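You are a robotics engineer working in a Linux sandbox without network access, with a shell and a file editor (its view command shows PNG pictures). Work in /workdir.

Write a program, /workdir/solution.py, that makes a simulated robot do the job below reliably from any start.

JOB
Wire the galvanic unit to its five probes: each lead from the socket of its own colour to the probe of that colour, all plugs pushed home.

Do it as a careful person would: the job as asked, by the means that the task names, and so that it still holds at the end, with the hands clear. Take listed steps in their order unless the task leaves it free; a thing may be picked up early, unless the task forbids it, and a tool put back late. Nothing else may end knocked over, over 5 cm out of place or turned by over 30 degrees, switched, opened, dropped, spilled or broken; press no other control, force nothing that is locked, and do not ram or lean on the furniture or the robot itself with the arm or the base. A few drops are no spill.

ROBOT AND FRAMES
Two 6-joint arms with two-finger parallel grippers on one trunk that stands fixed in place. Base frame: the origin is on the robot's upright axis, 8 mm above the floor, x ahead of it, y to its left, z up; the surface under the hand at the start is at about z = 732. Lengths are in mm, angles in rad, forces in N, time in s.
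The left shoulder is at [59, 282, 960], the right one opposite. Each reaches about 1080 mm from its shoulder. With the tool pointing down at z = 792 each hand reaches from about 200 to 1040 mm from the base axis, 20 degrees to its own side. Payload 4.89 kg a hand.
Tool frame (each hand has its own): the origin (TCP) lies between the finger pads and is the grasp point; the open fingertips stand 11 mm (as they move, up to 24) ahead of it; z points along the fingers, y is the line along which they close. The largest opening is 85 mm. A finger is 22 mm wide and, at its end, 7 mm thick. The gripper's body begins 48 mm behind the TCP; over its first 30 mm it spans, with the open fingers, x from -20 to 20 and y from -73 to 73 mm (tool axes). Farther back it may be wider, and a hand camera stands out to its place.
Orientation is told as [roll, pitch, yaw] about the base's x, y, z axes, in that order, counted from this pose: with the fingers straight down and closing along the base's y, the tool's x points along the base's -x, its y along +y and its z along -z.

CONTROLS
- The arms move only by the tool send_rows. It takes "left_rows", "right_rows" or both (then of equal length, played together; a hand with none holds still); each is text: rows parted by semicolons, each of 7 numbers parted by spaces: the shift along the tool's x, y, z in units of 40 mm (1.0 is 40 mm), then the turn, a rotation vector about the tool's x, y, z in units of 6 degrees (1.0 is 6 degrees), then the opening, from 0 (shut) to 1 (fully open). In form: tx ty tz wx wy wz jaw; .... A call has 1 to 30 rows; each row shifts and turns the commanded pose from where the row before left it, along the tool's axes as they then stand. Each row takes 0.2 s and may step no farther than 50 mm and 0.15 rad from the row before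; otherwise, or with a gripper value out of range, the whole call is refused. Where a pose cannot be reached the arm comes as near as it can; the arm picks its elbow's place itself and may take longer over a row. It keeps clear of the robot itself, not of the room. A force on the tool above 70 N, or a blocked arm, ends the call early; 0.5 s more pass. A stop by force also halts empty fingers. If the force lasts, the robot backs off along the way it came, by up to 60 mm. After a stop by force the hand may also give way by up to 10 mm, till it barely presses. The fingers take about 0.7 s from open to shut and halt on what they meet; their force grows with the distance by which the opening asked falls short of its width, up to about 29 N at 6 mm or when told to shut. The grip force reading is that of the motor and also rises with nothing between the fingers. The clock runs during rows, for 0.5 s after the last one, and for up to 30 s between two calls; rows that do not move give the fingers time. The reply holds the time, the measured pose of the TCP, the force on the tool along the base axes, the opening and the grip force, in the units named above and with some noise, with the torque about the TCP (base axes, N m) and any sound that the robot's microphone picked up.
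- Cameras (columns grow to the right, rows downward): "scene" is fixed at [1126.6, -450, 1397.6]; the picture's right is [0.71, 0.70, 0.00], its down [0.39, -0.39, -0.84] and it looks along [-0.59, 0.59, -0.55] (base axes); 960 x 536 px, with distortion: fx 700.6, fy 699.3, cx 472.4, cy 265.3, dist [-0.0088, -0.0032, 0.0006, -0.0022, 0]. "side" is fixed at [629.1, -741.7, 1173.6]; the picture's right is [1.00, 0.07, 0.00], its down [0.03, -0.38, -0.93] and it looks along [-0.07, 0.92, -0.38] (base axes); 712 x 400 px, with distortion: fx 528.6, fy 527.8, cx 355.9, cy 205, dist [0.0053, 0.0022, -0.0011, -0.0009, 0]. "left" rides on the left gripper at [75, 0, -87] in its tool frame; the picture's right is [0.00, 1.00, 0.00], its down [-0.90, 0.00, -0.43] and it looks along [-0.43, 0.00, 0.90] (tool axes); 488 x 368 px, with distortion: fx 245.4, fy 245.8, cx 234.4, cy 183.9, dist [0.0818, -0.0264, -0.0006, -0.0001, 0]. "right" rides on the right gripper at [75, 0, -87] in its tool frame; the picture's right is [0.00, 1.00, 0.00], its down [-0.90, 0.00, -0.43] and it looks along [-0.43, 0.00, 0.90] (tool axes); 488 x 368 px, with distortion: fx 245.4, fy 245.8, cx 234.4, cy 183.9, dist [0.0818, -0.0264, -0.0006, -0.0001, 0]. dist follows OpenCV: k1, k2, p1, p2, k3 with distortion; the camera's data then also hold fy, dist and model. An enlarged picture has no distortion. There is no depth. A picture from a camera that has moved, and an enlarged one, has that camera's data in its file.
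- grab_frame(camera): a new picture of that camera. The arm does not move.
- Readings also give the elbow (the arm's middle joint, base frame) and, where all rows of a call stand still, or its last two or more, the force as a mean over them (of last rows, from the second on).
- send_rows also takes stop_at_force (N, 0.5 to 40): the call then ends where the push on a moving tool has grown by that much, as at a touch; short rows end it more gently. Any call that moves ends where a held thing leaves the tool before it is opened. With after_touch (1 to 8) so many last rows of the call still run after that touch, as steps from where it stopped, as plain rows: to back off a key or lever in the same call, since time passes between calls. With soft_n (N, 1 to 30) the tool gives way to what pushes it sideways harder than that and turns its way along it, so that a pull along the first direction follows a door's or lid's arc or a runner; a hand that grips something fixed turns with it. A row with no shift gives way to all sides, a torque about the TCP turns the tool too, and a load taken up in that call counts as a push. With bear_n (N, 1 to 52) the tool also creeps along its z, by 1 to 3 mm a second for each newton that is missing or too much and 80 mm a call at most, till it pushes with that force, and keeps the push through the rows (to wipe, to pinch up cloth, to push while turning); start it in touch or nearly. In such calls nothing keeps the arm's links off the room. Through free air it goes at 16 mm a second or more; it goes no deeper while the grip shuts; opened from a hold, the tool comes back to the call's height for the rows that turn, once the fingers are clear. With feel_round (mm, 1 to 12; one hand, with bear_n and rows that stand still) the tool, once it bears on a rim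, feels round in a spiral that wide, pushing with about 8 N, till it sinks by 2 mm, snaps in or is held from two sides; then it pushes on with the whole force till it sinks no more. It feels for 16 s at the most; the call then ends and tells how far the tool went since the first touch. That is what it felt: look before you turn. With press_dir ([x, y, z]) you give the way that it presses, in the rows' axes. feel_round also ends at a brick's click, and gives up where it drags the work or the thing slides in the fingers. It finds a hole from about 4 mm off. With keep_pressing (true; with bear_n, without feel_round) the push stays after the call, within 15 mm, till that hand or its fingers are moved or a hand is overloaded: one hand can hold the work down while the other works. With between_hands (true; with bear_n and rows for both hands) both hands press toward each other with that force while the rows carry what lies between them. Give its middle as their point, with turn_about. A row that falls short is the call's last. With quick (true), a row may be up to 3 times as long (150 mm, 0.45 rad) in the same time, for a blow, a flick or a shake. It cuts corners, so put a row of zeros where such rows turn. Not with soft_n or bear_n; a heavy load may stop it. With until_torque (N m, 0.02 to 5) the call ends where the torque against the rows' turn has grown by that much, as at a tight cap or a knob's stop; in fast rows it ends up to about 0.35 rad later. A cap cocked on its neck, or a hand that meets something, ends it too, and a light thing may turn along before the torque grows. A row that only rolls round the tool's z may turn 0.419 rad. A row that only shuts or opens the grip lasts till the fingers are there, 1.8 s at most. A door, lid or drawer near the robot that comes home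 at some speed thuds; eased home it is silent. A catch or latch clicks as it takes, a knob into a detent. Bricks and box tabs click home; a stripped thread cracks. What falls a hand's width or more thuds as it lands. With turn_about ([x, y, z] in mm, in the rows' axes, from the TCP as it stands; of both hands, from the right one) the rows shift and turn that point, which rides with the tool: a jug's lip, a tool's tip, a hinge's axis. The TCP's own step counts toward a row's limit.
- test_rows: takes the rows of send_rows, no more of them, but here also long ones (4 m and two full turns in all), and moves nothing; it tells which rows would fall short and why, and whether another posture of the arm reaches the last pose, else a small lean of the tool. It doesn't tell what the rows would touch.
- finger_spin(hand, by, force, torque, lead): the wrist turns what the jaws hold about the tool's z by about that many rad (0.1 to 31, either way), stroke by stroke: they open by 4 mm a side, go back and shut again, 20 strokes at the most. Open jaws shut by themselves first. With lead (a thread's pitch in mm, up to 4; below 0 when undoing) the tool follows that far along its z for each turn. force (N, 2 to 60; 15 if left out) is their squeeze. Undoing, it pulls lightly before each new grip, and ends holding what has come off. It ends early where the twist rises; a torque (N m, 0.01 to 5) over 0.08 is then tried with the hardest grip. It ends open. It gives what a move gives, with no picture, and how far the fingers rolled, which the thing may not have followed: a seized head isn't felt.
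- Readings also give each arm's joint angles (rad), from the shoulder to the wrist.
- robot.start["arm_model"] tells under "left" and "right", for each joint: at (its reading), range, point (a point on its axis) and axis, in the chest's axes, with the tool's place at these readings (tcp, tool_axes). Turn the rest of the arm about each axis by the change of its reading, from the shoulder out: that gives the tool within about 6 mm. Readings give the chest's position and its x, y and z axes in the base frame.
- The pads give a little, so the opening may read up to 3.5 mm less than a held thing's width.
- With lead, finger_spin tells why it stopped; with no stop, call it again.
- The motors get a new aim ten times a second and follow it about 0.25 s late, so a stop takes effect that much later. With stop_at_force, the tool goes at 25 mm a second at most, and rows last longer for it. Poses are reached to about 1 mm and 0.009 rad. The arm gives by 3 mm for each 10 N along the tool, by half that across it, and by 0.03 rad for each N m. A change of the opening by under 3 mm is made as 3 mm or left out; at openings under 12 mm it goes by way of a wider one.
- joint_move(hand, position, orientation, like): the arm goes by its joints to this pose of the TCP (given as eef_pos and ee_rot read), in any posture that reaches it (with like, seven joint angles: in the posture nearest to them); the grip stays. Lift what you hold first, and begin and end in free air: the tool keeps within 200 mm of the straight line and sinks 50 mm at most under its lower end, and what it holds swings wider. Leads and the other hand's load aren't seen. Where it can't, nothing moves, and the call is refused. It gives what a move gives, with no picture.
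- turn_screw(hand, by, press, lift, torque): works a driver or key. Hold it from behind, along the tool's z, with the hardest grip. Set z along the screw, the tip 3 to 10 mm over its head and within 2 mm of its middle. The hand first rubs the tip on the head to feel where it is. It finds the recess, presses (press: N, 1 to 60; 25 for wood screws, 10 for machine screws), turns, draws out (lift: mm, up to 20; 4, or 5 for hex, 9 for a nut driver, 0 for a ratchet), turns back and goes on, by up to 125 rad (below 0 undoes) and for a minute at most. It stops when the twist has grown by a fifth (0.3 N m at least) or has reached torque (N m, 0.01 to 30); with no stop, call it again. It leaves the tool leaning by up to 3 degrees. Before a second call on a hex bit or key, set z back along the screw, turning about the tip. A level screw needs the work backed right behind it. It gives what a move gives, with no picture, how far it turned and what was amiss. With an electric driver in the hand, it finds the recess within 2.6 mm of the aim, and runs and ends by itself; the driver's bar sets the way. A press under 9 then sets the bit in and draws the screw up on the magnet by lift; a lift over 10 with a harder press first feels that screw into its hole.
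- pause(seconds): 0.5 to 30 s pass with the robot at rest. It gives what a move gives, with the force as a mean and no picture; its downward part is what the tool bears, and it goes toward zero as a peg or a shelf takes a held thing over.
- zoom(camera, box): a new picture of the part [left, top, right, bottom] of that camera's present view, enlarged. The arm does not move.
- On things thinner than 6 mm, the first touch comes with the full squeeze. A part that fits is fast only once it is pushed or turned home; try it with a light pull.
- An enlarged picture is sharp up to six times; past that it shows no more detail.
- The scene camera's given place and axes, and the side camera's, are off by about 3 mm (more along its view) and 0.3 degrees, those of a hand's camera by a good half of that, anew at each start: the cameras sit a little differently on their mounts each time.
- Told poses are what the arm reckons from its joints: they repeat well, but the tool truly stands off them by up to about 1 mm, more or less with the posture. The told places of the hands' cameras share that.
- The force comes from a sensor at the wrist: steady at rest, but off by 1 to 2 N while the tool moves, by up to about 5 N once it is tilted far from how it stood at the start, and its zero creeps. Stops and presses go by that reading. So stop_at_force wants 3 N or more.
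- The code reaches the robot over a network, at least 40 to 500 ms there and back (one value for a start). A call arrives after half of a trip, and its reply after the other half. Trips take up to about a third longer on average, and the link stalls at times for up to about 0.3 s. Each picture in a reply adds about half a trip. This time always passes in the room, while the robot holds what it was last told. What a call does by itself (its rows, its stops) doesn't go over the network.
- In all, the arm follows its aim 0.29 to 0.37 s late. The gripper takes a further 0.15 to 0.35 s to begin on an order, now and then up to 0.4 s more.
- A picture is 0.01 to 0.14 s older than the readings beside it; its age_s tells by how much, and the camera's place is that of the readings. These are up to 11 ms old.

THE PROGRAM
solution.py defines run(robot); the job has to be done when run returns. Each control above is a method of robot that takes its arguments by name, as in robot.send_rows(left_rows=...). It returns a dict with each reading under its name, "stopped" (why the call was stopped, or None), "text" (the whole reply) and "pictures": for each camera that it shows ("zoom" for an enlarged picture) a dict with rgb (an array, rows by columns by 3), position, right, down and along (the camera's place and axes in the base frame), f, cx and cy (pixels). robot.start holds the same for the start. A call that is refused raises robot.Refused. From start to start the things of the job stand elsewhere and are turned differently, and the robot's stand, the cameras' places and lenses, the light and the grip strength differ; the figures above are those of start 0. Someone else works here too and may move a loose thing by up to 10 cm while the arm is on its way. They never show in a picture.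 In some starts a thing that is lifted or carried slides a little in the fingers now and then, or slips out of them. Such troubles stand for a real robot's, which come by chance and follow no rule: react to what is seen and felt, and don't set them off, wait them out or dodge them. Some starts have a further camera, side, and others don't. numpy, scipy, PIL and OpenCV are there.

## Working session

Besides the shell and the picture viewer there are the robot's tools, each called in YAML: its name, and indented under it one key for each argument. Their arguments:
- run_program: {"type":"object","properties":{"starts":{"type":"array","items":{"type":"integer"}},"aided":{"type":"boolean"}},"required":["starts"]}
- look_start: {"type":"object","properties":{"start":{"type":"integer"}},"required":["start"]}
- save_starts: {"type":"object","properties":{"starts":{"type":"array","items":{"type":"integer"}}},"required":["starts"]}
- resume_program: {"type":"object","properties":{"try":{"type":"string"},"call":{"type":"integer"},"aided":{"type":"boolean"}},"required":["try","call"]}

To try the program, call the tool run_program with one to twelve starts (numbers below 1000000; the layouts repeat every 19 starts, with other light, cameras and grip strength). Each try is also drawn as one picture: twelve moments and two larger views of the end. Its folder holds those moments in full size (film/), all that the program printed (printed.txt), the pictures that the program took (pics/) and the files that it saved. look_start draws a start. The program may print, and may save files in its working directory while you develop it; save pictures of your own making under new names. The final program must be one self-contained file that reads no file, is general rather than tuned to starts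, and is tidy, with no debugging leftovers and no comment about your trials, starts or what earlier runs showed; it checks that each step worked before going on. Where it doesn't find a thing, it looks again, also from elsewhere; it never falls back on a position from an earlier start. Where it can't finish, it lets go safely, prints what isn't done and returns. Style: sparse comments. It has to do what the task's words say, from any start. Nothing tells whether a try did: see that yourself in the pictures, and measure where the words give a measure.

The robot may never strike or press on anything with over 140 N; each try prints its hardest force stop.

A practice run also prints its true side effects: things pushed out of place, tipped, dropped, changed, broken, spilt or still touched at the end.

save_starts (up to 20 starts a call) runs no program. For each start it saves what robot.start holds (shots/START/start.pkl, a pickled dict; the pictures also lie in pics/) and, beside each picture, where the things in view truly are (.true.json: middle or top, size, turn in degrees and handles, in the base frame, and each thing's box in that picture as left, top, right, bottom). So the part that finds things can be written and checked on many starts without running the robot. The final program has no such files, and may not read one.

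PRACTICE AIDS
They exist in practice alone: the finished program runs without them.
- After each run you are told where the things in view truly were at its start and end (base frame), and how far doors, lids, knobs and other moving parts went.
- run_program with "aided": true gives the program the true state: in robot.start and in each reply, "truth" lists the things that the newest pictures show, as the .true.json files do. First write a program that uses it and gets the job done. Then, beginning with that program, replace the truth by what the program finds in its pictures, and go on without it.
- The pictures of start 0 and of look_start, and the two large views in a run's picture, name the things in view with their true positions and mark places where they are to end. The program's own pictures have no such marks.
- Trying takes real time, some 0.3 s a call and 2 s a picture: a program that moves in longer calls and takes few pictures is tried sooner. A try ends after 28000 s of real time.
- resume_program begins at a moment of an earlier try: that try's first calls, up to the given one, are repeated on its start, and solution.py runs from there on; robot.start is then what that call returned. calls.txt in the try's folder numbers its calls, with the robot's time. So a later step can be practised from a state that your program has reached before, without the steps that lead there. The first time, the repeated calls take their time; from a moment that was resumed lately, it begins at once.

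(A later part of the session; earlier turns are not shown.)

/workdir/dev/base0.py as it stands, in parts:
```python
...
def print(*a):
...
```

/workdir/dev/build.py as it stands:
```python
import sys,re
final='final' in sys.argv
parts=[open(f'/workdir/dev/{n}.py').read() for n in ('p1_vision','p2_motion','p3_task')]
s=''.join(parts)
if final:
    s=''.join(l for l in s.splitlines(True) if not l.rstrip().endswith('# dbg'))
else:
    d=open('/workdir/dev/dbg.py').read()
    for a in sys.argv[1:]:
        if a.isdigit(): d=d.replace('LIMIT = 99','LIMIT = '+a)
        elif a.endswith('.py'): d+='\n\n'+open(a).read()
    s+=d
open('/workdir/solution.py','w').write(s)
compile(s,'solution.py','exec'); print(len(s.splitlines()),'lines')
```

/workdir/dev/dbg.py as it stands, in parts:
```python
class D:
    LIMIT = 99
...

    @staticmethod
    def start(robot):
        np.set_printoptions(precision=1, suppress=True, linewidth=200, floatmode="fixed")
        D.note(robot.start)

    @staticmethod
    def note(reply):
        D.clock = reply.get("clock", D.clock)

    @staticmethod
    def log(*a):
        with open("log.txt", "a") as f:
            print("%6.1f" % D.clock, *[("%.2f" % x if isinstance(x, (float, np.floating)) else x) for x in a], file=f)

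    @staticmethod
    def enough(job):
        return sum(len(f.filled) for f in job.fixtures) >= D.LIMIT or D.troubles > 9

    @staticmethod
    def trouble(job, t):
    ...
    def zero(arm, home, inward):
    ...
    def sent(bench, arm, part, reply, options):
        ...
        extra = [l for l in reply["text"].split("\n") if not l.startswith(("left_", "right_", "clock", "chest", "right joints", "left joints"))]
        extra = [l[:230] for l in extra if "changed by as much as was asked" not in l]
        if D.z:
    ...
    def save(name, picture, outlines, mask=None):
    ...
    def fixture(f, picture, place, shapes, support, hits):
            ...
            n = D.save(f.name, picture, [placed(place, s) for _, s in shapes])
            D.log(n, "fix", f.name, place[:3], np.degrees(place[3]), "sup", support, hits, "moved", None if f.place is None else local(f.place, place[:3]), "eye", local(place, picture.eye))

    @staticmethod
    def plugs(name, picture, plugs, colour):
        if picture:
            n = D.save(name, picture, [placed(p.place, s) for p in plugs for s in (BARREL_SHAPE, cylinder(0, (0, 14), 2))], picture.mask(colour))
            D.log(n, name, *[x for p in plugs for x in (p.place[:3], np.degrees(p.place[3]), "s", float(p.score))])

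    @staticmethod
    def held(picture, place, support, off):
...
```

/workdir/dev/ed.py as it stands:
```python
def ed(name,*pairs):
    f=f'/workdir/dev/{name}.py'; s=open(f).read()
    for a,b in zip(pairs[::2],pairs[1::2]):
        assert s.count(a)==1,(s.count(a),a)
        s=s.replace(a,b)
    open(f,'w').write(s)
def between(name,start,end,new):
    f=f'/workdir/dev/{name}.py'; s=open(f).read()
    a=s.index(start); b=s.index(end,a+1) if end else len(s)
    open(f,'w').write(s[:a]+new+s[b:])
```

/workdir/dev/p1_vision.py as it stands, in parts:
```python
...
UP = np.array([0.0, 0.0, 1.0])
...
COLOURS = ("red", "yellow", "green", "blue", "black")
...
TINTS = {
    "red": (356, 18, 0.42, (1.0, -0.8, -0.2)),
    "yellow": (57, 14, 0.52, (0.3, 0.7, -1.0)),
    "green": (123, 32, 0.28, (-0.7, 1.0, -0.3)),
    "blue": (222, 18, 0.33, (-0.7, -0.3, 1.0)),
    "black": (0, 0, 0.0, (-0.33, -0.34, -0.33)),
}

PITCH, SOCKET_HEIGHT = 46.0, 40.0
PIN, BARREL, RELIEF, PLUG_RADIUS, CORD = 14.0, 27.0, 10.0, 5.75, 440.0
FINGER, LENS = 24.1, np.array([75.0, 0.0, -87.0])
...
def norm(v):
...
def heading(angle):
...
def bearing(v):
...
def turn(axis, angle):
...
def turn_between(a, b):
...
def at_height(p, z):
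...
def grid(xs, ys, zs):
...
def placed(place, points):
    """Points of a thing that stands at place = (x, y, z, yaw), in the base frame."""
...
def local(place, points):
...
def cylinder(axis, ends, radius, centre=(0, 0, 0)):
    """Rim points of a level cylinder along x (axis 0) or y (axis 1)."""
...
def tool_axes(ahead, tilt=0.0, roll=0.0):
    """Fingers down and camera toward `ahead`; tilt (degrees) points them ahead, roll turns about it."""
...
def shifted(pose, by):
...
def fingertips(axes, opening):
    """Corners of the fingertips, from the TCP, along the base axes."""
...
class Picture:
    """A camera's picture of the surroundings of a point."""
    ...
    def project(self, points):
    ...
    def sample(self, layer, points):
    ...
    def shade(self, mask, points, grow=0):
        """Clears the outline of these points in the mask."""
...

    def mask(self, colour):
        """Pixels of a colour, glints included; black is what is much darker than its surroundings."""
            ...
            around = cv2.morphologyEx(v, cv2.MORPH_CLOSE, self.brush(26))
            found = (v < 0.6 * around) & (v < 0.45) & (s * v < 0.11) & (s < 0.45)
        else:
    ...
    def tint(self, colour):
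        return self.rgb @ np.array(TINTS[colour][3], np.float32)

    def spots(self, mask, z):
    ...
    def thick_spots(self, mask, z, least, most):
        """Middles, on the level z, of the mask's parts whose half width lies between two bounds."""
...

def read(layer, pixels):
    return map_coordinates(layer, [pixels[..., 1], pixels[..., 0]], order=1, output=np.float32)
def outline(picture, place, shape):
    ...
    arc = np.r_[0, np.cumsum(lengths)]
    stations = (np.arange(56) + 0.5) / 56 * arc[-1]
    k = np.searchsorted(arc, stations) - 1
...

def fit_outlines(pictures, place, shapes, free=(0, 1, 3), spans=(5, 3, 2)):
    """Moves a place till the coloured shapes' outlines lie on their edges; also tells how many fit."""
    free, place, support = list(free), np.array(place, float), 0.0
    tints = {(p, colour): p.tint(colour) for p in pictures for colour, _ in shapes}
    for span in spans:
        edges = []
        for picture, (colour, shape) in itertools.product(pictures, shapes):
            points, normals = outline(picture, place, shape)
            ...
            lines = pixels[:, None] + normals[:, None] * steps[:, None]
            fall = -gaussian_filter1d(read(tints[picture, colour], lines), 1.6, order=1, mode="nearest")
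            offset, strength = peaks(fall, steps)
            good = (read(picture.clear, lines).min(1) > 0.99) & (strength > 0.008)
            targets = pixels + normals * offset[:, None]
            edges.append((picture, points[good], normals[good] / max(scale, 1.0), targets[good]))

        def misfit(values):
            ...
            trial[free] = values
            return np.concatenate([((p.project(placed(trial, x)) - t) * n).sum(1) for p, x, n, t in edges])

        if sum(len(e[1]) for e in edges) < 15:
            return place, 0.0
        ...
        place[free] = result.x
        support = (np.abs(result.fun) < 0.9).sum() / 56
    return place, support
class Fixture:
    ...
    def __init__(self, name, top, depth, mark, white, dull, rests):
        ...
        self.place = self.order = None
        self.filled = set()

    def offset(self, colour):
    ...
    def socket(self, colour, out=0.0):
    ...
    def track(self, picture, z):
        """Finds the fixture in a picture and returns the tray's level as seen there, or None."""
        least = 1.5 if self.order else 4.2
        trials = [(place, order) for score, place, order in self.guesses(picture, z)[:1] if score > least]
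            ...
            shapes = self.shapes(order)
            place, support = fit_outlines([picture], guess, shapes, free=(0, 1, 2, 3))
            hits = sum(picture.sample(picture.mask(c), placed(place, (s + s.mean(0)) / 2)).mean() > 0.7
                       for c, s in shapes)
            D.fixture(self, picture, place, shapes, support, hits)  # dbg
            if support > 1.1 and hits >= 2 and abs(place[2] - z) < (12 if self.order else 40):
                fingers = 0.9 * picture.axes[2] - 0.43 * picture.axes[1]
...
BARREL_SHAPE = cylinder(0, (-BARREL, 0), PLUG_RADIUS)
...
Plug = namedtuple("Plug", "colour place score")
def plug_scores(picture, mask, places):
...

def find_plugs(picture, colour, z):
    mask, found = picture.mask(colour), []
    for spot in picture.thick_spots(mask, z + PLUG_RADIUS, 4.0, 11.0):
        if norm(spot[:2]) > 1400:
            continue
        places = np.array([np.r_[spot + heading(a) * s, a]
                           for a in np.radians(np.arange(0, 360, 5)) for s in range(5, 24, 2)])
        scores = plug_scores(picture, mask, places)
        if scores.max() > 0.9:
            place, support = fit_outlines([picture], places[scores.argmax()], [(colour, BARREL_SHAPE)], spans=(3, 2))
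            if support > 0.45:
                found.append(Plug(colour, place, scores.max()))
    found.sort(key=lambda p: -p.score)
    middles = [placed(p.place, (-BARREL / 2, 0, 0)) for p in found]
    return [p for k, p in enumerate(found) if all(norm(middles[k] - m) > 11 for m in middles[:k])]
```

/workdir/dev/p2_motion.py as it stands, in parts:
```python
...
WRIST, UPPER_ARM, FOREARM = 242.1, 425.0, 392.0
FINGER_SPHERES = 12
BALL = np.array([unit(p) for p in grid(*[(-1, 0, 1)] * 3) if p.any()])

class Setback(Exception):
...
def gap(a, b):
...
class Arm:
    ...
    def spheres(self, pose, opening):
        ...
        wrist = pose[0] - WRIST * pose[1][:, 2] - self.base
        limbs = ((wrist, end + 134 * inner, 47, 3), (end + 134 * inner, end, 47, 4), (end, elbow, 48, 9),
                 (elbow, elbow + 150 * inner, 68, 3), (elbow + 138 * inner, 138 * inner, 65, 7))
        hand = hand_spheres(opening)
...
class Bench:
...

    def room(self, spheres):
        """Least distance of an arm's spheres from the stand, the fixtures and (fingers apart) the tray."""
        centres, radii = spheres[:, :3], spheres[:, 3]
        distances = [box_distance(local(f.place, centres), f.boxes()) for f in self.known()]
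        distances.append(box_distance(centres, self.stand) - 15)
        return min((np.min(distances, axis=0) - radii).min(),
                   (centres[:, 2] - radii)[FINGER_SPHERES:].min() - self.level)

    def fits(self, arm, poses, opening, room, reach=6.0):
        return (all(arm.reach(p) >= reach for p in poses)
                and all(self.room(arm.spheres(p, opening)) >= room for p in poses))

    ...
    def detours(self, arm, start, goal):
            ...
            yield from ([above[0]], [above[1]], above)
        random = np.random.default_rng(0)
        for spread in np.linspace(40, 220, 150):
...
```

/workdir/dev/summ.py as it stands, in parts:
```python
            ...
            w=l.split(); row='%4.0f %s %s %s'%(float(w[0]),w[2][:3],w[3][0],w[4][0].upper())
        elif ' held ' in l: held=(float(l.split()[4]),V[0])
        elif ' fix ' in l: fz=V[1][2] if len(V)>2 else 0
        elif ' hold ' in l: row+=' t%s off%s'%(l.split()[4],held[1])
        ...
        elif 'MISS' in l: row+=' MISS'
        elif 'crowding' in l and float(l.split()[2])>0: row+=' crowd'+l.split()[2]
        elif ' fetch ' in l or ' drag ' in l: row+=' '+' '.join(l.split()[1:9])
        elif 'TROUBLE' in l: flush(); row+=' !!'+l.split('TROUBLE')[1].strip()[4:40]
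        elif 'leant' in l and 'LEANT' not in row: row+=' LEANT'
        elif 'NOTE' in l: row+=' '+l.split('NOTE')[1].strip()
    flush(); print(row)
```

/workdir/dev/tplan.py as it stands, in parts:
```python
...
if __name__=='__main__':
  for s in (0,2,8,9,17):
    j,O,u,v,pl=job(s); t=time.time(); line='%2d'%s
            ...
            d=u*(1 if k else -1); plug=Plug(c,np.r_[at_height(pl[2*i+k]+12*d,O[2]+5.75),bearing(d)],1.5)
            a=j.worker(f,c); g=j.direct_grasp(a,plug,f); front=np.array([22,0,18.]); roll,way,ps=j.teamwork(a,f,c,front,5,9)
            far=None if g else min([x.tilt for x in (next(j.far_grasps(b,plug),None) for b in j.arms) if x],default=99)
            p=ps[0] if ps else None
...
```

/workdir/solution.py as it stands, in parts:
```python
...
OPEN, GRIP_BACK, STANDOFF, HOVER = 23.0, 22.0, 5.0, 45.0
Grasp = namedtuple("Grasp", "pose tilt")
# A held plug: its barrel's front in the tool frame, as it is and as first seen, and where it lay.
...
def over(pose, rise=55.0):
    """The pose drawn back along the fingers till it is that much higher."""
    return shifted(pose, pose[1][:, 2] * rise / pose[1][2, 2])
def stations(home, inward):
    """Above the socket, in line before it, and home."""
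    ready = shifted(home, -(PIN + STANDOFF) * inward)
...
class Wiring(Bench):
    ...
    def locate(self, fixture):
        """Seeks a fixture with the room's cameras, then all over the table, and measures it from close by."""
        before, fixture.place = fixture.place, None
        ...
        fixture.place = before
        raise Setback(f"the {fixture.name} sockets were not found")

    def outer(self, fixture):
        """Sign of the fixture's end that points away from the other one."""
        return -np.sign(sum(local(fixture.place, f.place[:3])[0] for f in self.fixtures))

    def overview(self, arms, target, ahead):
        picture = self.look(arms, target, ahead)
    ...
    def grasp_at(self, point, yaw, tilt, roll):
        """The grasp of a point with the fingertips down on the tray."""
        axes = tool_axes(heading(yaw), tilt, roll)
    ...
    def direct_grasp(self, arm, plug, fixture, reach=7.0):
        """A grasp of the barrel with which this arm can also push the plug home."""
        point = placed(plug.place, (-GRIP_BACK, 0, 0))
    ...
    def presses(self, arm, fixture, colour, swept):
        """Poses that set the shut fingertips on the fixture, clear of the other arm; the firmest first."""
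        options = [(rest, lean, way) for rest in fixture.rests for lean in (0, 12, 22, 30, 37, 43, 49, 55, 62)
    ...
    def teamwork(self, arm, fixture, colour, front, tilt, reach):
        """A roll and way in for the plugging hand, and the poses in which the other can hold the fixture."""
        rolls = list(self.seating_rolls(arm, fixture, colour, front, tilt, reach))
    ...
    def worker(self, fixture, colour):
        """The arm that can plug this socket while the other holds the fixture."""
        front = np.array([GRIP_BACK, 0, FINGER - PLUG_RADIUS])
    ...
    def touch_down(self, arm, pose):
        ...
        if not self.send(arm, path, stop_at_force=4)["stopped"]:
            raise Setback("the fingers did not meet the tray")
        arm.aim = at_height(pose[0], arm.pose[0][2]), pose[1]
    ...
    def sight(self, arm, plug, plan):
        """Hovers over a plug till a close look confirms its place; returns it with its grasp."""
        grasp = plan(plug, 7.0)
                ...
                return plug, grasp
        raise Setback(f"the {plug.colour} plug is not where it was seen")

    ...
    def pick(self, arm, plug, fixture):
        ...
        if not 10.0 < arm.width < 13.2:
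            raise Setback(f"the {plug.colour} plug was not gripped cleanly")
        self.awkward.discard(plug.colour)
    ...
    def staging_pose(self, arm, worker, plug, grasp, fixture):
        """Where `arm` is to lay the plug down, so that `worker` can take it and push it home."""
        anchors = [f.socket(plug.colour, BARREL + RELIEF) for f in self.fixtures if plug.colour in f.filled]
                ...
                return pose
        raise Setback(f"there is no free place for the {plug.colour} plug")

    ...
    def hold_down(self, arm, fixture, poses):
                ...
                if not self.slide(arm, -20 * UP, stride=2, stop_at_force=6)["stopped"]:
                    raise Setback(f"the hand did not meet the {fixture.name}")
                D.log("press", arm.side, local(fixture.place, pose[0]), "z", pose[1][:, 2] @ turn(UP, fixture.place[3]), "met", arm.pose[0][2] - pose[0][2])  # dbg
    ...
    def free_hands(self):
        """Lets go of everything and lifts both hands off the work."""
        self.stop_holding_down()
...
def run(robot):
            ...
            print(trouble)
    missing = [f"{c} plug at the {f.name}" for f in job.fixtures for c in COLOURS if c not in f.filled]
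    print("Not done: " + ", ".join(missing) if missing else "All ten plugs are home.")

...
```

View /tmp/m.png

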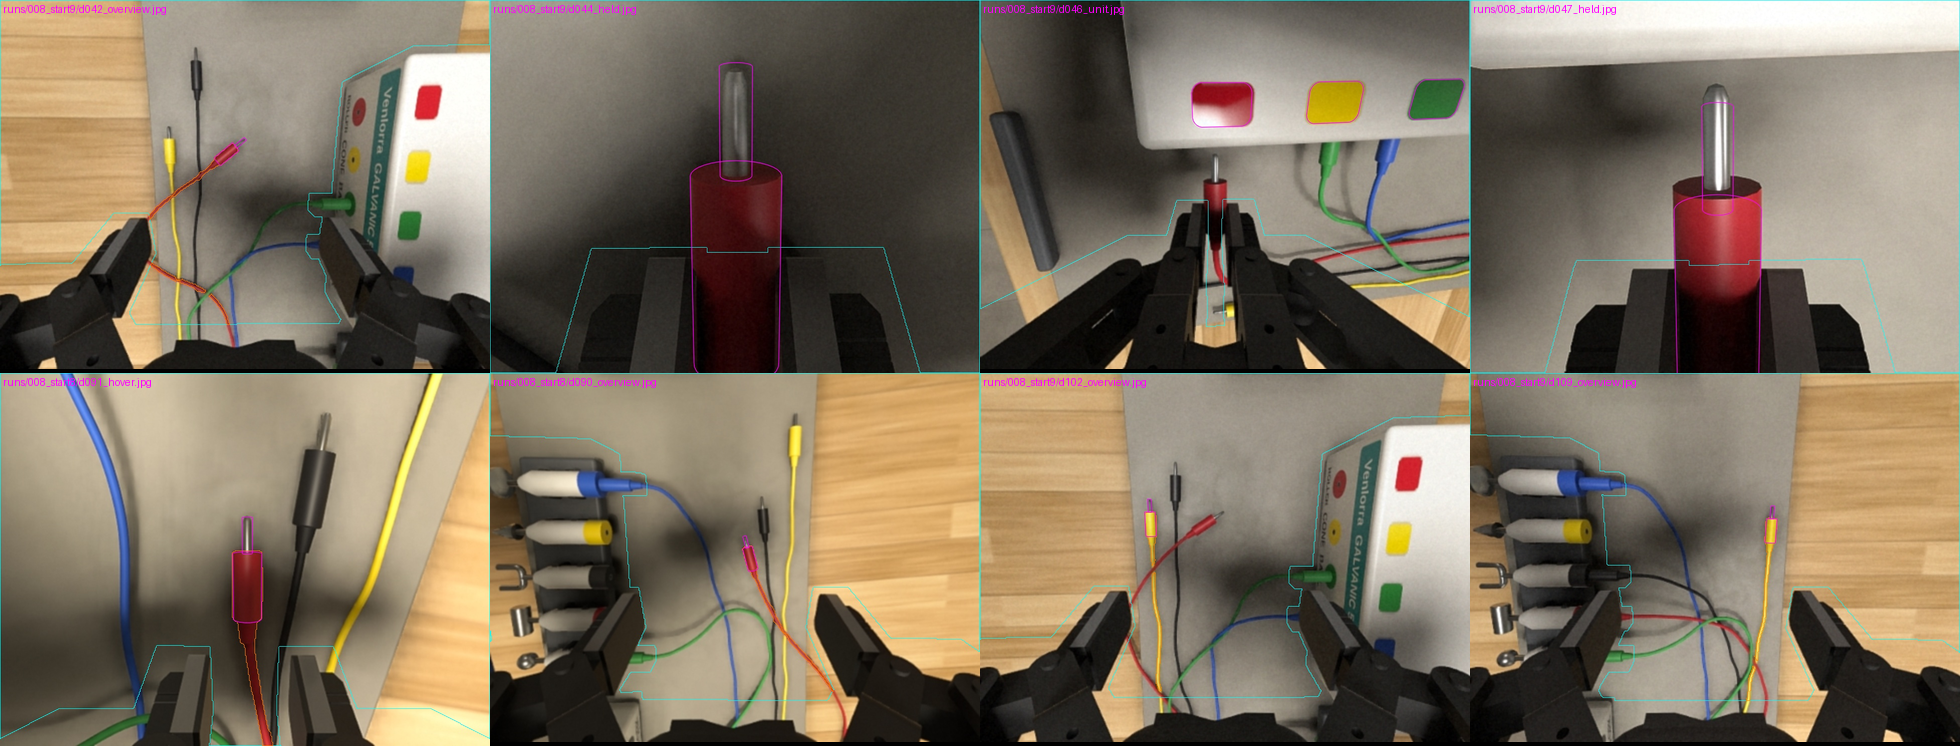

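```bash
cd /workdir/dev && python3 - <<'EOF'
from ed import *
ed('p1_vision','10.0, 5.75, 440.0','10.0, 5.9, 440.0',
'def mask(self, colour):','def mask(self, colour, darkness=0.55):','(v < 0.6 * around)','(v < darkness * around)',
'''        return self.rgb @ np.array(TINTS[colour][3], np.float32)
''','''        """How much each pixel has of a colour, whether lit or shaded."""
        light = self.rgb.mean(2)
        if colour == "black":
            return -0.4 * np.log(light + 0.08)
        return self.rgb @ np.array(TINTS[colour][3], np.float32) * 0.4 / (light + 0.08)
''','    "black": (0, 0, 0.0, (-0.33, -0.34, -0.33)),\n','',
'least = 1.5 if self.order else 4.2','least = 1.3 if self.order else 3.0',
'''            hits = sum(picture.sample(picture.mask(c), placed(place, (s + s.mean(0)) / 2)).mean() > 0.7
''','''            hits = sum(picture.sample(picture.mask(c), placed(place, 0.7 * s + 0.3 * s.mean(0))).mean()
''','support > 1.1 and hits >= 2 and','support > (1.1 if self.order else 3) and hits > 0.8 and',
'''        self.filled = set()
''','''        self.filled, self.lost = set(), True
''')
between('p1_vision','def find_plugs(','    found.sort','''def find_plugs(picture, colour, z):
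    found = []
    for darkness in (0.6, 0.48, 0.38, 0.3) if colour == "black" else [None]:
        mask = picture.mask(colour, darkness)
        for spot in picture.thick_spots(mask, z + PLUG_RADIUS, 4.0, 11.0):
            if norm(spot - picture.focus) > 600:
                continue
            places = np.array([np.r_[spot + heading(a) * s, a]
                               for a in np.radians(np.arange(0, 360, 5)) for s in range(5, 24, 2)])
            scores = plug_scores(picture, mask, places)
            if scores.max() > 1.05:
                place, support = fit_outlines(picture, places[scores.argmax()], [(colour, BARREL_SHAPE)], spans=(3, 2))
                if support > 0.45:
                    found.append(Plug(colour, place, scores.max()))
''')
ed('p1_vision','def fit_outlines(pictures,','def fit_outlines(picture,','tints = {(p, colour): p.tint(colour) for p in pictures for colour, _ in shapes}','tints = {colour: picture.tint(colour) for colour, _ in shapes}',
'for picture, (colour, shape) in itertools.product(pictures, shapes):','for colour, shape in shapes:','tints[picture, colour]','tints[colour]',
'''            targets = pixels + normals * offset[:, None]
            edges.append((picture, points[good], normals[good] / max(scale, 1.0), targets[good]))
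''','''            edges.append(np.c_[points, normals / max(scale, 1.0), pixels + normals * offset[:, None]][good])
        points, normals, targets = np.hsplit(np.vstack(edges), (3, 5))
''','return np.concatenate([((p.project(placed(trial, x)) - t) * n).sum(1) for p, x, n, t in edges])','return ((picture.project(placed(trial, points)) - targets) * normals).sum(1)',
'if sum(len(e[1]) for e in edges) < 15:','if len(points) < 15:','fit_outlines([picture], guess','fit_outlines(picture, guess',
'(np.arange(56) + 0.5) / 56 *','(np.arange(OUTLINE_POINTS) + 0.5) / OUTLINE_POINTS *','.sum() / 56','.sum() / OUTLINE_POINTS','def read(layer','OUTLINE_POINTS = 100\n\n\ndef read(layer')
ed('p2_motion','''        limbs = ((wrist, end + 134 * inner, 47, 3), (end + 134 * inner, end, 47, 4), (end, elbow, 48, 9),
''','''        corner = end + 134 * inner
        limbs = ((1.2 * wrist - 0.2 * corner, 1.25 * corner - 0.25 * wrist, 47, 5),
                 (corner, end - 25 * inner, 47, 5), (end, elbow, 48, 10),
''','FINGER_SPHERES = 12\n','FINGER_SPHERES, HAND_SPHERES = 12, 37\n',
'''        centres, radii = spheres[:, :3], spheres[:, 3]
''','''        centres, radii = spheres[:, :3], spheres[:, 3] + 15 * (np.arange(len(spheres)) >= HAND_SPHERES)
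''','def room(self, spheres):','def room(self, spheres, first=0):','(np.min(distances, axis=0) - radii).min(),','(np.min(distances, axis=0) - radii)[first:].min(),',
'room, reach=6.0):','room, reach=6.0, first=0):','self.room(arm.spheres(p, opening)) >= room','self.room(arm.spheres(p, opening), first) >= room',
'''        random = np''','''        for distance in (70, 160):
            back = [shifted(pose, distance * (0.3 * UP - pose[1][:, 2])) for pose in (start, goal)]
            yield from ([back[0]], [back[1]], back)
        random = np''')
EOF
cat > p3_task.py <<'EOF'


# --------------------------------------------------------------------- job

OPEN, PAD, GRIP_BACK, STANDOFF, HOVER = 23.0, 11.0, 22.0, 6.0, 45.0
Grasp = namedtuple("Grasp", "pose tilt")
# Where a hand has a plug: the barrel's front in the tool frame, and the tilt of the fingers to it.
Hold = namedtuple("Hold", "arm colour front tilt")


def over(pose, rise=60.0):
    """The pose drawn back along the fingers till it is that much higher."""
    return shifted(pose, pose[1][:, 2] * rise / pose[1][2, 2])


def stations(home, inward):
    """Above the socket, in line before it, and home."""
    ready = shifted(home, -(PIN + STANDOFF) * inward)
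    return [shifted(ready, HOVER * UP), ready, home]


def signed(values):
    return sorted({s * v for v in values for s in (1, -1)}, key=abs)


def pin_axis(tilt):
    return np.array([np.cos(np.radians(tilt)), 0, np.sin(np.radians(tilt))])


def usual_hold(arm, colour, back=GRIP_BACK):
    return Hold(arm, colour, back * pin_axis(5) + (0, 0, FINGER - PLUG_RADIUS), 5)


class Wiring(Bench):
    def __init__(self, robot):
        super().__init__(robot)
        self.carrier = self.origin = self.presser = None
        self.cords, self.unseen = {}, None
        self.awkward = set()

    # Finding things

    def set_level(self, level):
        self.level = level
        for fixture in self.known():
            fixture.place[2] = level

    def by_distance(self, point):
        return sorted(self.arms, key=lambda arm: norm(arm.base - point))

    def room_pictures(self):
        focus = np.array([700.0, 0, self.level])
        for camera in ("scene", "side"):
            if camera in self.robot.start["pictures"]:
                picture = Picture(self.robot.grab_frame(camera=camera)["pictures"][camera], focus)
                self.hide_fixtures(picture)
                yield picture

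    def locate(self, fixture):
        """Seeks a fixture with the room's cameras, then all over the table, and measures it from close by."""
        before, order, fixture.place = fixture.place, fixture.order, None
        guesses = [g for picture in self.room_pictures() for g in fixture.guesses(picture, self.level)[:1]]
        places = [g[1] for g in sorted(guesses, key=lambda g: -g[0]) if g[0] > 2.4]
        places += [np.r_[placed(f.place, (x, 0, 0)), f.place[3]] for f in self.known() for x in (-280, 280)]
        places += [np.r_[p, np.pi / 2] for p in grid((500, 750), (0, 280, -280, 540, -540), [self.level])]
        for place in places:
            for distance in (250, 290, 270):
                target = at_height(place, self.level + fixture.top)
                picture = self.look(self.by_distance(target), target, heading(place[3] + np.pi / 2), distance)
                level = picture and fixture.track(picture, self.level)
                if not level:
                    break
                if norm(fixture.place[:2] - target[:2]) < 45:
                    self.set_level(self.level if any(arm.touches for arm in self.arms) else level)
                    fixture.lost = False
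                    return
                place, fixture.place, fixture.order = fixture.place, None, order
        fixture.place = before
        raise Setback(f"the {fixture.name} sockets were not found")

    def outer(self, fixture):
        """Sign of the fixture's end that points away from the other one."""
        return -np.sign(sum(local(fixture.place, f.place[:3])[0] for f in self.fixtures))

    def apron(self, fixture):
        return placed(fixture.place, (55 * self.outer(fixture), -120, 0))

    def overview(self, arms, target, ahead):
        """Looks at the tray round a point, notes where the cords lie, and returns the picture."""
        picture = self.look(arms, target, ahead)
        if picture:
            for fixture in self.fixtures:
                fixture.track(picture, self.level)
            self.hide_fixtures(picture)
            span = np.arange(-280, 281, 2.0)
            ground = at_height(target, self.level + 3) + np.stack(np.meshgrid(span, span, 0), -1).reshape(-1, 3)
            pixels = picture.project(ground)
            self.cords = {c: ground[read(picture.mask(c), pixels) > 0.5] for c in COLOURS}
            self.unseen = ground[read(picture.clear, pixels) < 0.5]
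        return picture

    def plugs_in(self, picture, colour, fixture):
        """The loose plugs of a colour in an overview, the clearest and nearest to the fixture first."""
        plugs = [p for p in (find_plugs(picture, colour, self.level) if picture else ())
                 if norm(p.place[:3] - picture.focus) < 240]
        return sorted(plugs, key=lambda p: norm(p.place[:3] - fixture.place[:3]) - 600 * min(p.score, 1.35))

    def search_points(self, colour, fixture):
        yield self.apron(fixture)
        around = np.vstack([placed(f.place, grid((-160, 0, 160), (-60, -230), [0])) for f in self.fixtures])
        for picture in self.room_pictures():
            for plug in find_plugs(picture, colour, self.level)[:3]:
                if plug.score > 1.2 and cdist([plug.place[:3]], around).min() < 200:
                    yield plug.place[:3]
        yield from sorted(around, key=lambda p: norm(p - fixture.place[:3]))[:9]

    def find(self, arm, colour, fixture):
        ahead = heading(fixture.place[3]) * self.outer(fixture)
        for target in self.search_points(colour, fixture):
            picture = self.overview([arm, self.other(arm)], target, ahead)
            plugs = self.plugs_in(picture, colour, fixture)
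            D.plugs("overview", picture, plugs, colour, self.level)  # dbg
            if plugs:
                return plugs[0]
        return None

    def sequence(self):
        """The sockets in a good order: near leads before far ones, and first the end that leaves least slack."""
        spans, depths = {}, {}
        for fixture, other in itertools.permutations(self.fixtures[::-1]):
            target = self.apron(fixture)
            picture = self.overview(self.by_distance(target), target, heading(fixture.place[3]) * self.outer(fixture))
            for colour in COLOURS:
                for plug in self.plugs_in(picture, colour, fixture)[:1]:
                    spans[colour, other] = norm(plug.place[:3] - other.socket(colour))
                    depths[colour] = -local(fixture.place, plug.place[:3])[1]
        return [(colour, fixture) for colour in sorted(COLOURS, key=lambda c: depths.get(c, np.inf))
                for fixture in sorted(self.fixtures, key=lambda f: -spans.get((colour, f), 0))]

    def clutter(self, plug, back, reach):
        """Area of other cords in a patch beside and across the plug."""
        area = 0
        for colour, points in self.cords.items():
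            x, y, _ = np.abs(local(plug.place, points) + (back, 0, 0)).T
            inner = PLUG_RADIUS + 4 if colour in (plug.colour, "black") else -1
            area += 4 * np.sum((x < PAD + 1) & (inner < y) & (y < reach))
        return area

    # Planning

    def grasp_at(self, point, yaw, tilt, roll):
        """The grasp of a point with the fingertips down on the tray."""
        axes = tool_axes(heading(yaw), tilt, roll)
        height = self.level - fingertips(axes, OPEN)[:, 2].min()
        return Grasp(over((point, axes), height - point[2]), tilt)

    def can_grasp(self, arm, pose, reach):
        return self.fits(arm, [over(pose), pose], OPEN, room=min(reach, 5), reach=reach)

    def home_pose(self, hold, fixture, roll):
        axes = tool_axes(fixture.inward, hold.tilt, roll)
        level = np.median(hold.arm.touches) if hold.arm.touches else self.level
        return at_height(fixture.socket(hold.colour), level + SOCKET_HEIGHT) - axes @ hold.front, axes

    def seating_rolls(self, hold, fixture, reach):
        """The hand's rolls about the pin at which it can plug the socket, each with its way in."""
        for roll in signed(range(0, 36, 5)):
            way = stations(self.home_pose(hold, fixture, roll), fixture.inward)
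            if self.fits(hold.arm, way, OPEN, room=-1.5, reach=reach):
                yield roll, way

    def direct_grasp(self, arm, plug, fixture, reach=7.0):
        """A grasp of the barrel with which this arm can also push the plug home."""
        point = placed(plug.place, (-GRIP_BACK, 0, 0))
        options = itertools.product((5, 0, 10, 15), signed((0, 3, 6, 9)))
        for tilt, roll in sorted(options, key=lambda o: abs(o[0] - 4) + 2 * abs(o[1])):
            grasp = self.grasp_at(point, plug.place[3], tilt, roll)
            hold = Hold(arm, plug.colour, (plug.place[:3] - grasp.pose[0]) @ grasp.pose[1], tilt)
            if (tilt + 1.7 * abs(roll) <= 21 and self.can_grasp(arm, grasp.pose, reach)
                    and any(self.seating_rolls(hold, fixture, reach + 2))):
                return grasp
        return None

    def rough_grasp(self, arm, plug, back, reach=7.0):
        """A grasp, slanting if need be, that is good enough to lay the plug elsewhere."""
        point = placed(plug.place, (-back, 0, 0))
        options = itertools.product((0, 180), signed((0, 10, 20)), range(-30, 51, 10), signed((0, 6, 12)))
        for flip, yaw, tilt, roll in sorted(options, key=lambda o: np.abs(o) @ (0.1, 3, 1, 3.5)):
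            grasp = self.grasp_at(point, plug.place[3] + np.radians(flip + yaw), tilt, roll)
            if self.can_grasp(arm, grasp.pose, reach):
                return grasp
        return None

    def presses(self, arm, fixture, colour, swept):
        """Poses that set the shut fingertips on the fixture, clear of the other arm; the firmest first."""
        options = [(rest, lean, way) for rest in fixture.rests for lean in (0, 12, 22, 30, 37, 43, 49, 55, 62)
                   for way in (range(0, 360, 15) if lean else [0])]
        options.sort(key=lambda o: abs(o[0][0] - fixture.offset(colour)) + 0.5 * o[0][1] + 0.02 * o[1] ** 2)
        for rest, lean, way in options:
            spot, leaning = placed(fixture.place, rest), tool_axes(heading(fixture.place[3] + np.radians(way)), lean)
            z = leaning[:, 2]
            wrist = np.array([(*(spot - back * z), 41) for back in (136, 204, 282)])
            if gap(wrist, swept) < 22 or arm.reach(arm.posed(spot - FINGER * z, z, 0.0)) < 0:
                continue
            for spin in range(4):
                axes = leaning @ turn(UP, spin * np.pi / 2)
                tips = fingertips(axes, 0)
                pose = spot - tips[tips[:, 2] < tips[:, 2].min() + 0.1].mean(0), axes
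                poses = [pose, shifted(pose, 35 * UP)]
                if (abs(arm.twist(pose)) < 2.8 and all(gap(arm.spheres(p, 0), swept) > 22 for p in poses)
                        and self.fits(arm, poses, 0, room=6, first=FINGER_SPHERES)):
                    yield pose

    def teamwork(self, hold, fixture, reach):
        """A roll and way in for the plugging hand, and the poses in which the other can hold the fixture."""
        rolls = list(self.seating_rolls(hold, fixture, reach))
        for roll, way in rolls:
            swept = np.vstack([hold.arm.spheres(p, OPEN) for p in way])
            poses = list(itertools.islice(self.presses(self.other(hold.arm), fixture, hold.colour, swept), 30))
            if len(poses) > 1:
                return roll, way, poses
        return (*rolls[0], []) if rolls else (None, None, [])

    def worker(self, fixture, colour):
        """The arm that can plug this socket while the other holds the fixture."""
        for arm in self.by_distance(placed(fixture.place, (90 * self.outer(fixture), -120, 0))):
            if self.teamwork(usual_hold(arm, colour), fixture, 9)[2]:
                return arm
        return self.by_distance(fixture.socket(colour))[0]

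    def anchors(self, colour):
        return [f.socket(colour, BARREL + RELIEF) for f in self.fixtures if colour in f.filled]

    def obstacles(self, colour):
        return cKDTree(np.vstack([self.unseen, *(points for c, points in self.cords.items() if c != colour)]))

    def staging_spots(self, fixture, height):
        return placed(fixture.place, grid(range(-150, 151, 15), range(-195, -74, 5), [height]))

    def staging_pose(self, arm, worker, plug, grasp, fixture):
        """Where `arm` is to lay the plug down, so that `worker` can take it and push it home."""
        taken, length = self.obstacles(plug.colour), grid(np.arange(-GRIP_BACK - 6, 9, 6), [0], [0])
        options = [(spot, np.radians(angle)) for spot in self.staging_spots(fixture, PLUG_RADIUS)
                   for angle in signed((0, 30, 60, 90, 135, 180)) if norm(spot - plug.place[:3]) > 12]
        options.sort(key=lambda o: norm(o[0] - plug.place[:3]) + 100 * abs(o[1]))
        for margin, (spot, angle) in itertools.product((28, 22, 14), options):
            place = np.r_[spot, plug.place[3] + angle]
            if taken.query(placed(place, length), k=[4])[0].min() < margin:
                continue
            pose = spot + turn(UP, angle) @ (grasp.pose[0] - plug.place[:3]), turn(UP, angle) @ grasp.pose[1]
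            upright = self.grasp_at(placed(place, (-GRIP_BACK, 0, 0)), place[3], 0, 0)
            if (all(norm(placed(place, (-BARREL - RELIEF, 0, 0)) - a) < CORD - 35 for a in self.anchors(plug.colour))
                    and self.can_grasp(worker, upright.pose, 14) and self.can_grasp(arm, pose, 4)):
                return pose
        raise Setback(f"there is no free place for the {plug.colour} plug")

    def cord_grasps(self, colour, near):
        """Arms and poses that pinch a free stretch of the cord, the nearest to a point first."""
        points, taken = self.cords[colour], self.obstacles(colour)
        for point in sorted(points[::3], key=lambda p: norm(p - near)):
            stretch = points[np.linalg.norm(points - point, axis=1) < 20]
            if len(stretch) < 20 or taken.query(point, k=[4])[0][0] < 20:
                continue
            _, spread, axes = np.linalg.svd(stretch - stretch.mean(0), full_matrices=False)
            if spread[1] > 0.16 * spread[0]:
                continue
            for arm, flip in itertools.product(self.by_distance(point), (0, np.pi)):
                pose = self.grasp_at(stretch.mean(0), bearing(axes[0]) + flip, 0, 0).pose
                if self.can_grasp(arm, pose, 7):
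                    yield arm, pose

    # Picking up and laying down

    def lift(self, arm, rise=60.0):
        self.slide(arm, over(arm.aim, rise)[0] - arm.aim[0])

    def hover(self, arm, pose, opening=None):
        self.make_way(arm, [over(pose), pose])
        self.go(arm, over(pose), opening, stride=30 if self.carrier else 45)

    def touch_down(self, arm, pose):
        """Lowers the fingertips till they just meet something, and returns the level felt."""
        doubt = 5.0 if arm.touches else 12.0
        self.settle(arm)
        self.send(arm, arm.between(arm.aim, over(pose, 14 + doubt), 25))
        path = arm.between(arm.aim, shifted(pose, doubt * UP), 5)
        path += [shifted(pose, z * UP) for z in np.arange(doubt - 1, -doubt - 12, -1.0)]
        if not self.send(arm, path, stop_at_force=4)["stopped"]:
            raise Setback("the fingers did not meet the tray")
        arm.aim = at_height(pose[0], arm.pose[0][2]), pose[1]
        level = arm.pose[0][2] + fingertips(pose[1], OPEN)[:, 2].min()
        D.log("touch", arm.side, level, "level", self.level)  # dbg
        self.slide(arm, 0.7 * UP)
        return level

    def sight(self, arm, plug, plan):
        """Hovers over a plug till a close look confirms its place; returns it with its grasp."""
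        grasp = plan(plug, 7.0)
        for _ in range(3):
            if grasp is None:
                break
            self.hover(arm, grasp.pose, OPEN)
            picture = self.picture(arm, plug.place[:3], reach=75)
            self.hide_fixtures(picture)
            plugs = find_plugs(picture, plug.colour, self.level)
            if not plugs:
                place, support = fit_outlines(picture, plug.place, [(plug.colour, BARREL_SHAPE)])
                plugs = [plug._replace(place=place)] if support > 0.5 else []
                D.log("NOTE edges%.2f" % support)  # dbg
            D.plugs("hover", picture, plugs, plug.colour, self.level)  # dbg
            if not plugs:
                break
            plug = min(plugs, key=lambda p: norm(p.place[:3] - picture.focus))
            grasp = plan(plug, 2.0)
            if (grasp and norm(over(grasp.pose)[0] - arm.aim[0]) < 14
                    and norm(turn_between(grasp.pose[1], arm.aim[1])) < 0.22):
                return plug, grasp
        raise Setback(f"the {plug.colour} plug is not where it was seen")

    def carry(self, arm):
        self.carrier, self.origin = arm, arm.aim
        self.lift(arm, 70)
        self.check_grip()

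    def check_grip(self):
        if self.carrier and self.carrier.width < 1.2:
            self.carrier = None
            raise Setback("the lead slipped out of the fingers")

    def pick(self, arm, plug, fixture):
        plug, grasp = self.sight(arm, plug, lambda p, reach: self.direct_grasp(arm, p, fixture, reach))
        level = self.touch_down(arm, grasp.pose)
        if abs(level - self.level) > (2.5 if any(a.touches for a in self.arms) else 11):
            self.awkward.add(plug.colour)
            raise Setback(f"the {plug.colour} plug does not lie free on the tray")
        self.grip(arm, 0)
        if abs(arm.width - 2 * PLUG_RADIUS) > 1.3:
            if arm.width > 2 * PLUG_RADIUS:
                self.awkward.add(plug.colour)
            raise Setback(f"the {plug.colour} plug was not gripped cleanly")
        arm.touches.append(level)
        self.set_level(np.median(self.arms[0].touches + self.arms[1].touches))
        position, axes = arm.pose
        front, across = at_height(plug.place, level + PLUG_RADIUS + 0.4) - position, heading(plug.place[3] + np.pi / 2)
        front -= across * (front @ axes[:, 1]) / (across @ axes[:, 1])
        self.carry(arm)
        return Hold(arm, plug.colour, front @ axes, grasp.tilt)

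    def lay_down(self, arm, pose):
        self.hover(arm, pose)
        self.send(arm, arm.between(arm.aim, over(pose, 22), 20))
        self.send(arm, arm.between(arm.aim, shifted(pose, 1.5 * UP), 3), stop_at_force=5)
        self.carrier = None
        self.grip(arm, OPEN)
        self.lift(arm)

    def fetch(self, worker, plug, fixture):
        """Lays a plug that is far off or hemmed in at a handier place; tells whether it could."""
        back = min((14, 22, 6, -2, 29), key=lambda b: self.clutter(plug, b, OPEN / 2 + 7) // 30)
        grasps = {arm: self.rough_grasp(arm, plug, back) for arm in (worker, self.other(worker))}
        if not any(grasps.values()):
            return False
        arm = min((a for a in grasps if grasps[a]), key=lambda a: grasps[a].pose[1][2, 2])
        self.overview([arm], placed(fixture.place, (-30 * self.outer(fixture), -160, 0)), fixture.inward)
        plug, grasp = self.sight(arm, plug, lambda p, reach: self.rough_grasp(arm, p, back, reach))
        goal = self.staging_pose(arm, worker, plug, grasp, fixture)
        D.log("NOTE fetch", arm.side, "back", back, "tilt", grasp.tilt, "by", (goal[0] - grasp.pose[0]) @ turn(UP, fixture.place[3]), np.degrees(norm(turn_between(grasp.pose[1], goal[1]))))  # dbg
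        level = self.touch_down(arm, grasp.pose)
        self.grip(arm, 0)
        if arm.width > 2 * PLUG_RADIUS + 1.3 and level < self.level + 2:
            self.grip(arm, OPEN)
            self.slide(arm, 4.2 * UP)
            self.grip(arm, 0)
        if not 2 < arm.width < 2 * PLUG_RADIUS + 1.3:
            self.grip(arm, OPEN)
            self.lift(arm)
            return False
        self.carry(arm)
        self.lay_down(arm, goal)
        return True

    def drag(self, worker, colour, plug, fixture):
        """Takes a lead by its cord and draws its loose end onto open tray."""
        middle = placed(fixture.place, (-30 * self.outer(fixture), -160, 0))
        target = middle if plug is None else (middle + placed(plug.place, (-70, 0, 0))) / 2
        self.overview([worker, self.other(worker)], target, fixture.inward)
        end = placed(fixture.place, (250 * self.outer(fixture), -120, 0)) if plug is None else plug.place[:3]
        taken = self.obstacles(colour)
        for arm, pose in itertools.islice(self.cord_grasps(colour, end), 20):
            goals = [(at_height(spot, pose[0][2]), pose[1]) for spot in self.staging_spots(fixture, 0)]
            goals = [g for g in goals if norm(g[0] - pose[0]) > 45 and self.can_grasp(arm, g[0], 7)
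                     and all(norm(g[0] - a) < max(norm(pose[0] - a), CORD - 60 - 1.5 * norm(pose[0] - end))
                             for a in self.anchors(colour))]
            if goals:
                goal = max(goals, key=lambda g: min(taken.query(at_height(g[0], self.level), k=[4])[0][0], 45)
                           + 0.3 * min(norm(g[0] - end) - norm(pose[0] - end), 70) - 0.1 * norm(g[0] - middle))
                D.log("NOTE drag", arm.side, local(fixture.place, pose[0]), local(fixture.place, goal[0]))  # dbg
                self.hover(arm, pose, OPEN)
                self.touch_down(arm, pose)
                self.grip(arm, 0)
                self.carry(arm)
                self.lay_down(arm, goal)
                return
        raise Setback(f"the {colour} lead cannot be taken anywhere")

    # Plugging in

    def hold_down(self, arm, fixture, poses):
        for pose in poses[:3] + poses[3::len(poses) // 5 + 1]:
            if self.travel(arm, shifted(pose, 25 * UP), 0):
                self.presser = arm
                self.slide(arm, -15 * UP)
                if not self.slide(arm, -20 * UP, stride=2, stop_at_force=6)["stopped"]:
                    raise Setback(f"the hand did not meet the {fixture.name}")
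                D.log("press", arm.side, local(fixture.place, pose[0]), "z", pose[1][:, 2] @ turn(UP, fixture.place[3]), "met", arm.pose[0][2] - pose[0][2])  # dbg
                self.send(arm, [arm.aim] * 10, bear_n=50, press_dir=(-UP @ pose[1]).tolist(), keep_pressing=True)
                return
        D.log("NOTE UNHELD")  # dbg

    def stop_holding_down(self):
        arm, self.presser = self.presser, None
        if arm:
            self.slide(arm, 55 * UP, stride=10, rest=1)

    def line_up(self, hold, fixture):
        """Brings the hand over the socket and has the other one hold the fixture down.

        Returns the hand's roll, and by how much its camera sees things too high.
        """
        arm = hold.arm

        def check(roll, home):
            self.check_grip()
            focus = at_height(fixture.socket(hold.colour), self.level + fixture.top)
            level = fixture.track(self.picture(arm, focus), self.level)
            if not level:
                fixture.lost = True
                raise Setback(f"the {fixture.name} sockets are not where they were seen")
            now = self.home_pose(hold, fixture, roll)
            return level if norm(now[0] - home[0]) < 9 and norm(turn_between(now[1], home[1])) < 0.06 else None

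        for _ in range(4):
            roll, way, presses = self.teamwork(hold, fixture, 3)
            if way is None:
                break
            self.stop_holding_down()
            self.make_way(arm, way)
            self.go(arm, way[0], None if self.carrier else OPEN, stride=30)
            if check(roll, way[2]):
                self.hold_down(self.other(arm), fixture, presses)
                level = check(roll, way[2])
                if level:
                    return roll, level - self.level
        raise Setback(f"the hand could not be brought to the {hold.colour} socket")

    def gauge(self, hold, lens_error):
        """The hold as the hand's camera now sees it.

        Sideways, the camera errs alike for plug and socket; the height is the one felt, unless the plug has slid.
        """
        position, axes = hold.arm.pose
        pin = axes @ pin_axis(hold.tilt)
        guess = np.r_[position + axes @ hold.front, bearing(pin)]
        picture = self.picture(hold.arm, guess[:3], reach=20)
        picture.shade(picture.clear, grid((-30, PAD), (-20, 20), (0, FINGER)) @ axes.T + position)
        fits = [fit_outlines(picture, guess + np.r_[pin * s, 0], [(hold.colour, BARREL_SHAPE)], (0, 1, 2), (4, 2, 1))
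                for s in (0, -4, 4)]
        place, support = max(fits, key=lambda fit: fit[1])
        moved = (place[:3] - position) @ axes - hold.front + (0, 0, lens_error)
        D.held(picture, place, support, moved, hold, guess, lens_error)  # dbg
        if support < 0.17 or norm(moved[1:]) > 6 or abs(hold.arm.width - 2 * PLUG_RADIUS) > 1.3:
            raise Setback(f"the {hold.colour} plug no longer sits right in the fingers")
        return hold._replace(front=hold.front + moved * (1, 1, 0.7 * (abs(moved[2]) > 2)))

    def push(self, arm, inward, unloaded, most, end):
        """Pushes on by steps till a snap, a force or a place, then eases off and opens; tells whether it snapped."""
        def force():
            return (unloaded - arm.force) @ inward

        for _ in range(20):
            if self.snapped or force() > most or (end - arm.pose[0]) @ inward < 0:
                break
            self.slide(arm, 2.2 * inward, stride=1.2, rest=3)
        for _ in range(3):
            if force() > 6:
                self.slide(arm, -inward * (force() - 3) / 3.4, stride=2.5, rest=3)
        self.carrier = None
        self.grip(arm, OPEN)
        return self.snapped

    def insert(self, arm, home, inward):
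        """Sets the pin into its socket and pushes as hard as the grip allows; tells whether it snapped home."""
        hover, ready, _ = stations(home, inward)
        self.settle(arm)
        self.send(arm, arm.between(arm.aim, ready, 20) + [ready] * 3)
        self.check_grip()
        unloaded, astray, self.snapped = arm.force, ready[0] - arm.pose[0], False

        def entered():
            return PIN + (arm.pose[0] - home[0]) @ inward > 4.5

        D.zero(arm, home, inward)  # dbg
        path = [shifted(ready, 0.6 * astray + s * inward) for s in np.arange(2, STANDOFF + 10, 1.5)]
        self.send(arm, path + path[-1:] * 3, stop_at_force=17)
        if not entered():
            D.log("MISS")  # dbg
            self.send(arm, [arm.aim] * 5, bear_n=13, feel_round=5, press_dir=(inward @ arm.aim[1]).tolist())
        if not entered() or arm.width < PLUG_RADIUS:
            self.slide(arm, inward * ((ready[0] - arm.aim[0]) @ inward - 5), stride=3, rest=1)
            self.slide(arm, hover[0] - arm.pose[0])
            raise Setback("the pin did not find its socket")
        return self.push(arm, inward, unloaded, 18.5, home[0] + 3 * inward)

    def press_home(self, arm, end, inward):
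        """Takes a plug that is part way in behind its barrel and pushes against that."""
        start = shifted(end, -9 * inward)
        self.settle(arm)
        self.send(arm, arm.between(arm.aim, start, 12) + [start] * 3)
        unloaded, self.snapped = arm.force, False
        D.log("NOTE BEHIND")  # dbg
        D.zero(arm, end, inward)  # dbg
        self.grip(arm, 0)
        return self.push(arm, inward, unloaded, 47, end[0] + 7 * inward)

    def leave(self, arm, fixture):
        D.zero(None, None, None)  # dbg
        self.slide(arm, over(arm.aim, 50)[0] - arm.aim[0] - 12 * fixture.inward, stride=15)
        self.stop_holding_down()

    def connect(self, colour, fixture):
        """One go at a socket: plugs it, or else lays its plug ready for the next go."""
        arm = self.worker(fixture, colour)
        D.log("=====", colour, fixture.name, arm.side)  # dbg
        plug = self.find(arm, colour, fixture)
        if plug: D.log("crowding", self.clutter(plug, GRIP_BACK, OPEN / 2 + 7) + self.clutter(plug, -2, 13), "at", local(fixture.place, plug.place[:3]), np.degrees(plug.place[3] - fixture.place[3]) % 360)  # dbg
        if (plug is None or colour in self.awkward or not self.direct_grasp(arm, plug, fixture)
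                or self.clutter(plug, GRIP_BACK, OPEN / 2 + 7) + self.clutter(plug, -2, 13) > 45):
            self.awkward.discard(colour)
            if not (plug and self.fetch(arm, plug, fixture)):
                self.drag(arm, colour, plug, fixture)
            return
        hold = self.pick(arm, plug, fixture)
        roll, lens_error = self.line_up(hold, fixture)
        hold = self.gauge(hold, lens_error)
        D.log("NOTE roll", roll)  # dbg
        home = self.home_pose(hold, fixture, roll)
        if not self.insert(arm, home, fixture.inward):
            self.press_home(arm, shifted(home, (hold.front[0] - BARREL - PAD) * fixture.inward), fixture.inward)
        fixture.filled.add(colour)
        self.leave(arm, fixture)

    def reseat(self, colour, fixture):
        hold = usual_hold(self.worker(fixture, colour), colour, BARREL + PAD)
        D.log("=====", colour, fixture.name, hold.arm.side, "again")  # dbg
        fixture.filled.discard(colour)
        try:
            roll, _ = self.line_up(hold, fixture)
        finally:
            fixture.filled.add(colour)
        self.press_home(hold.arm, self.home_pose(hold, fixture, roll), fixture.inward)
        self.leave(hold.arm, fixture)

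    def inspect(self, fixture):
        """Looks at the sockets from above, notes which are empty, and returns those whose plugs stand out."""
        target = placed(fixture.place, (0, -25, SOCKET_HEIGHT))
        arm = self.by_distance(target)[0]
        for _ in range(2):
            picture = self.look([arm], placed(fixture.place, (0, -25, SOCKET_HEIGHT)), fixture.inward, 250)
            level = picture and fixture.track(picture, self.level)
            if level:
                break
            self.locate(fixture)
        else:
            raise Setback(f"the {fixture.name} sockets could not be checked")
        proud = []
        for colour in COLOURS:
            seat = np.r_[fixture.socket(colour) + over(arm.pose, level - self.level)[0] - arm.pose[0],
                         bearing(fixture.inward)]
            picture = self.picture(arm, placed(seat, (-BARREL / 2, 0, 0)), reach=40)
            fits = [fit_outlines(picture, seat - np.r_[out * fixture.inward, 0], [(colour, BARREL_SHAPE)], (0, 1), (3, 2))
                    for out in (0, 5)]
            place, support = max(fits, key=lambda fit: fit[1])
            cover = picture.sample(picture.mask(colour, 0.65), placed(place, grid((-22, -17, -12), (-4, 0, 4), [0])))
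            D.seated(picture, place, support, cover.mean(), local(seat, place[:3]), colour, seat)  # dbg
            if support < 0.3 and cover.mean() < 0.6 or cover.mean() < 0.2:
                fixture.filled.discard(colour)
            elif colour in fixture.filled and local(seat, place[:3])[0] < -2.5:
                proud.append(colour)
        return proud

    def free_hands(self):
        """Lets go of everything and lifts both hands off the work."""
        D.zero(None, None, None)  # dbg
        self.stop_holding_down()
        if self.carrier and self.carrier.width > 1.2:
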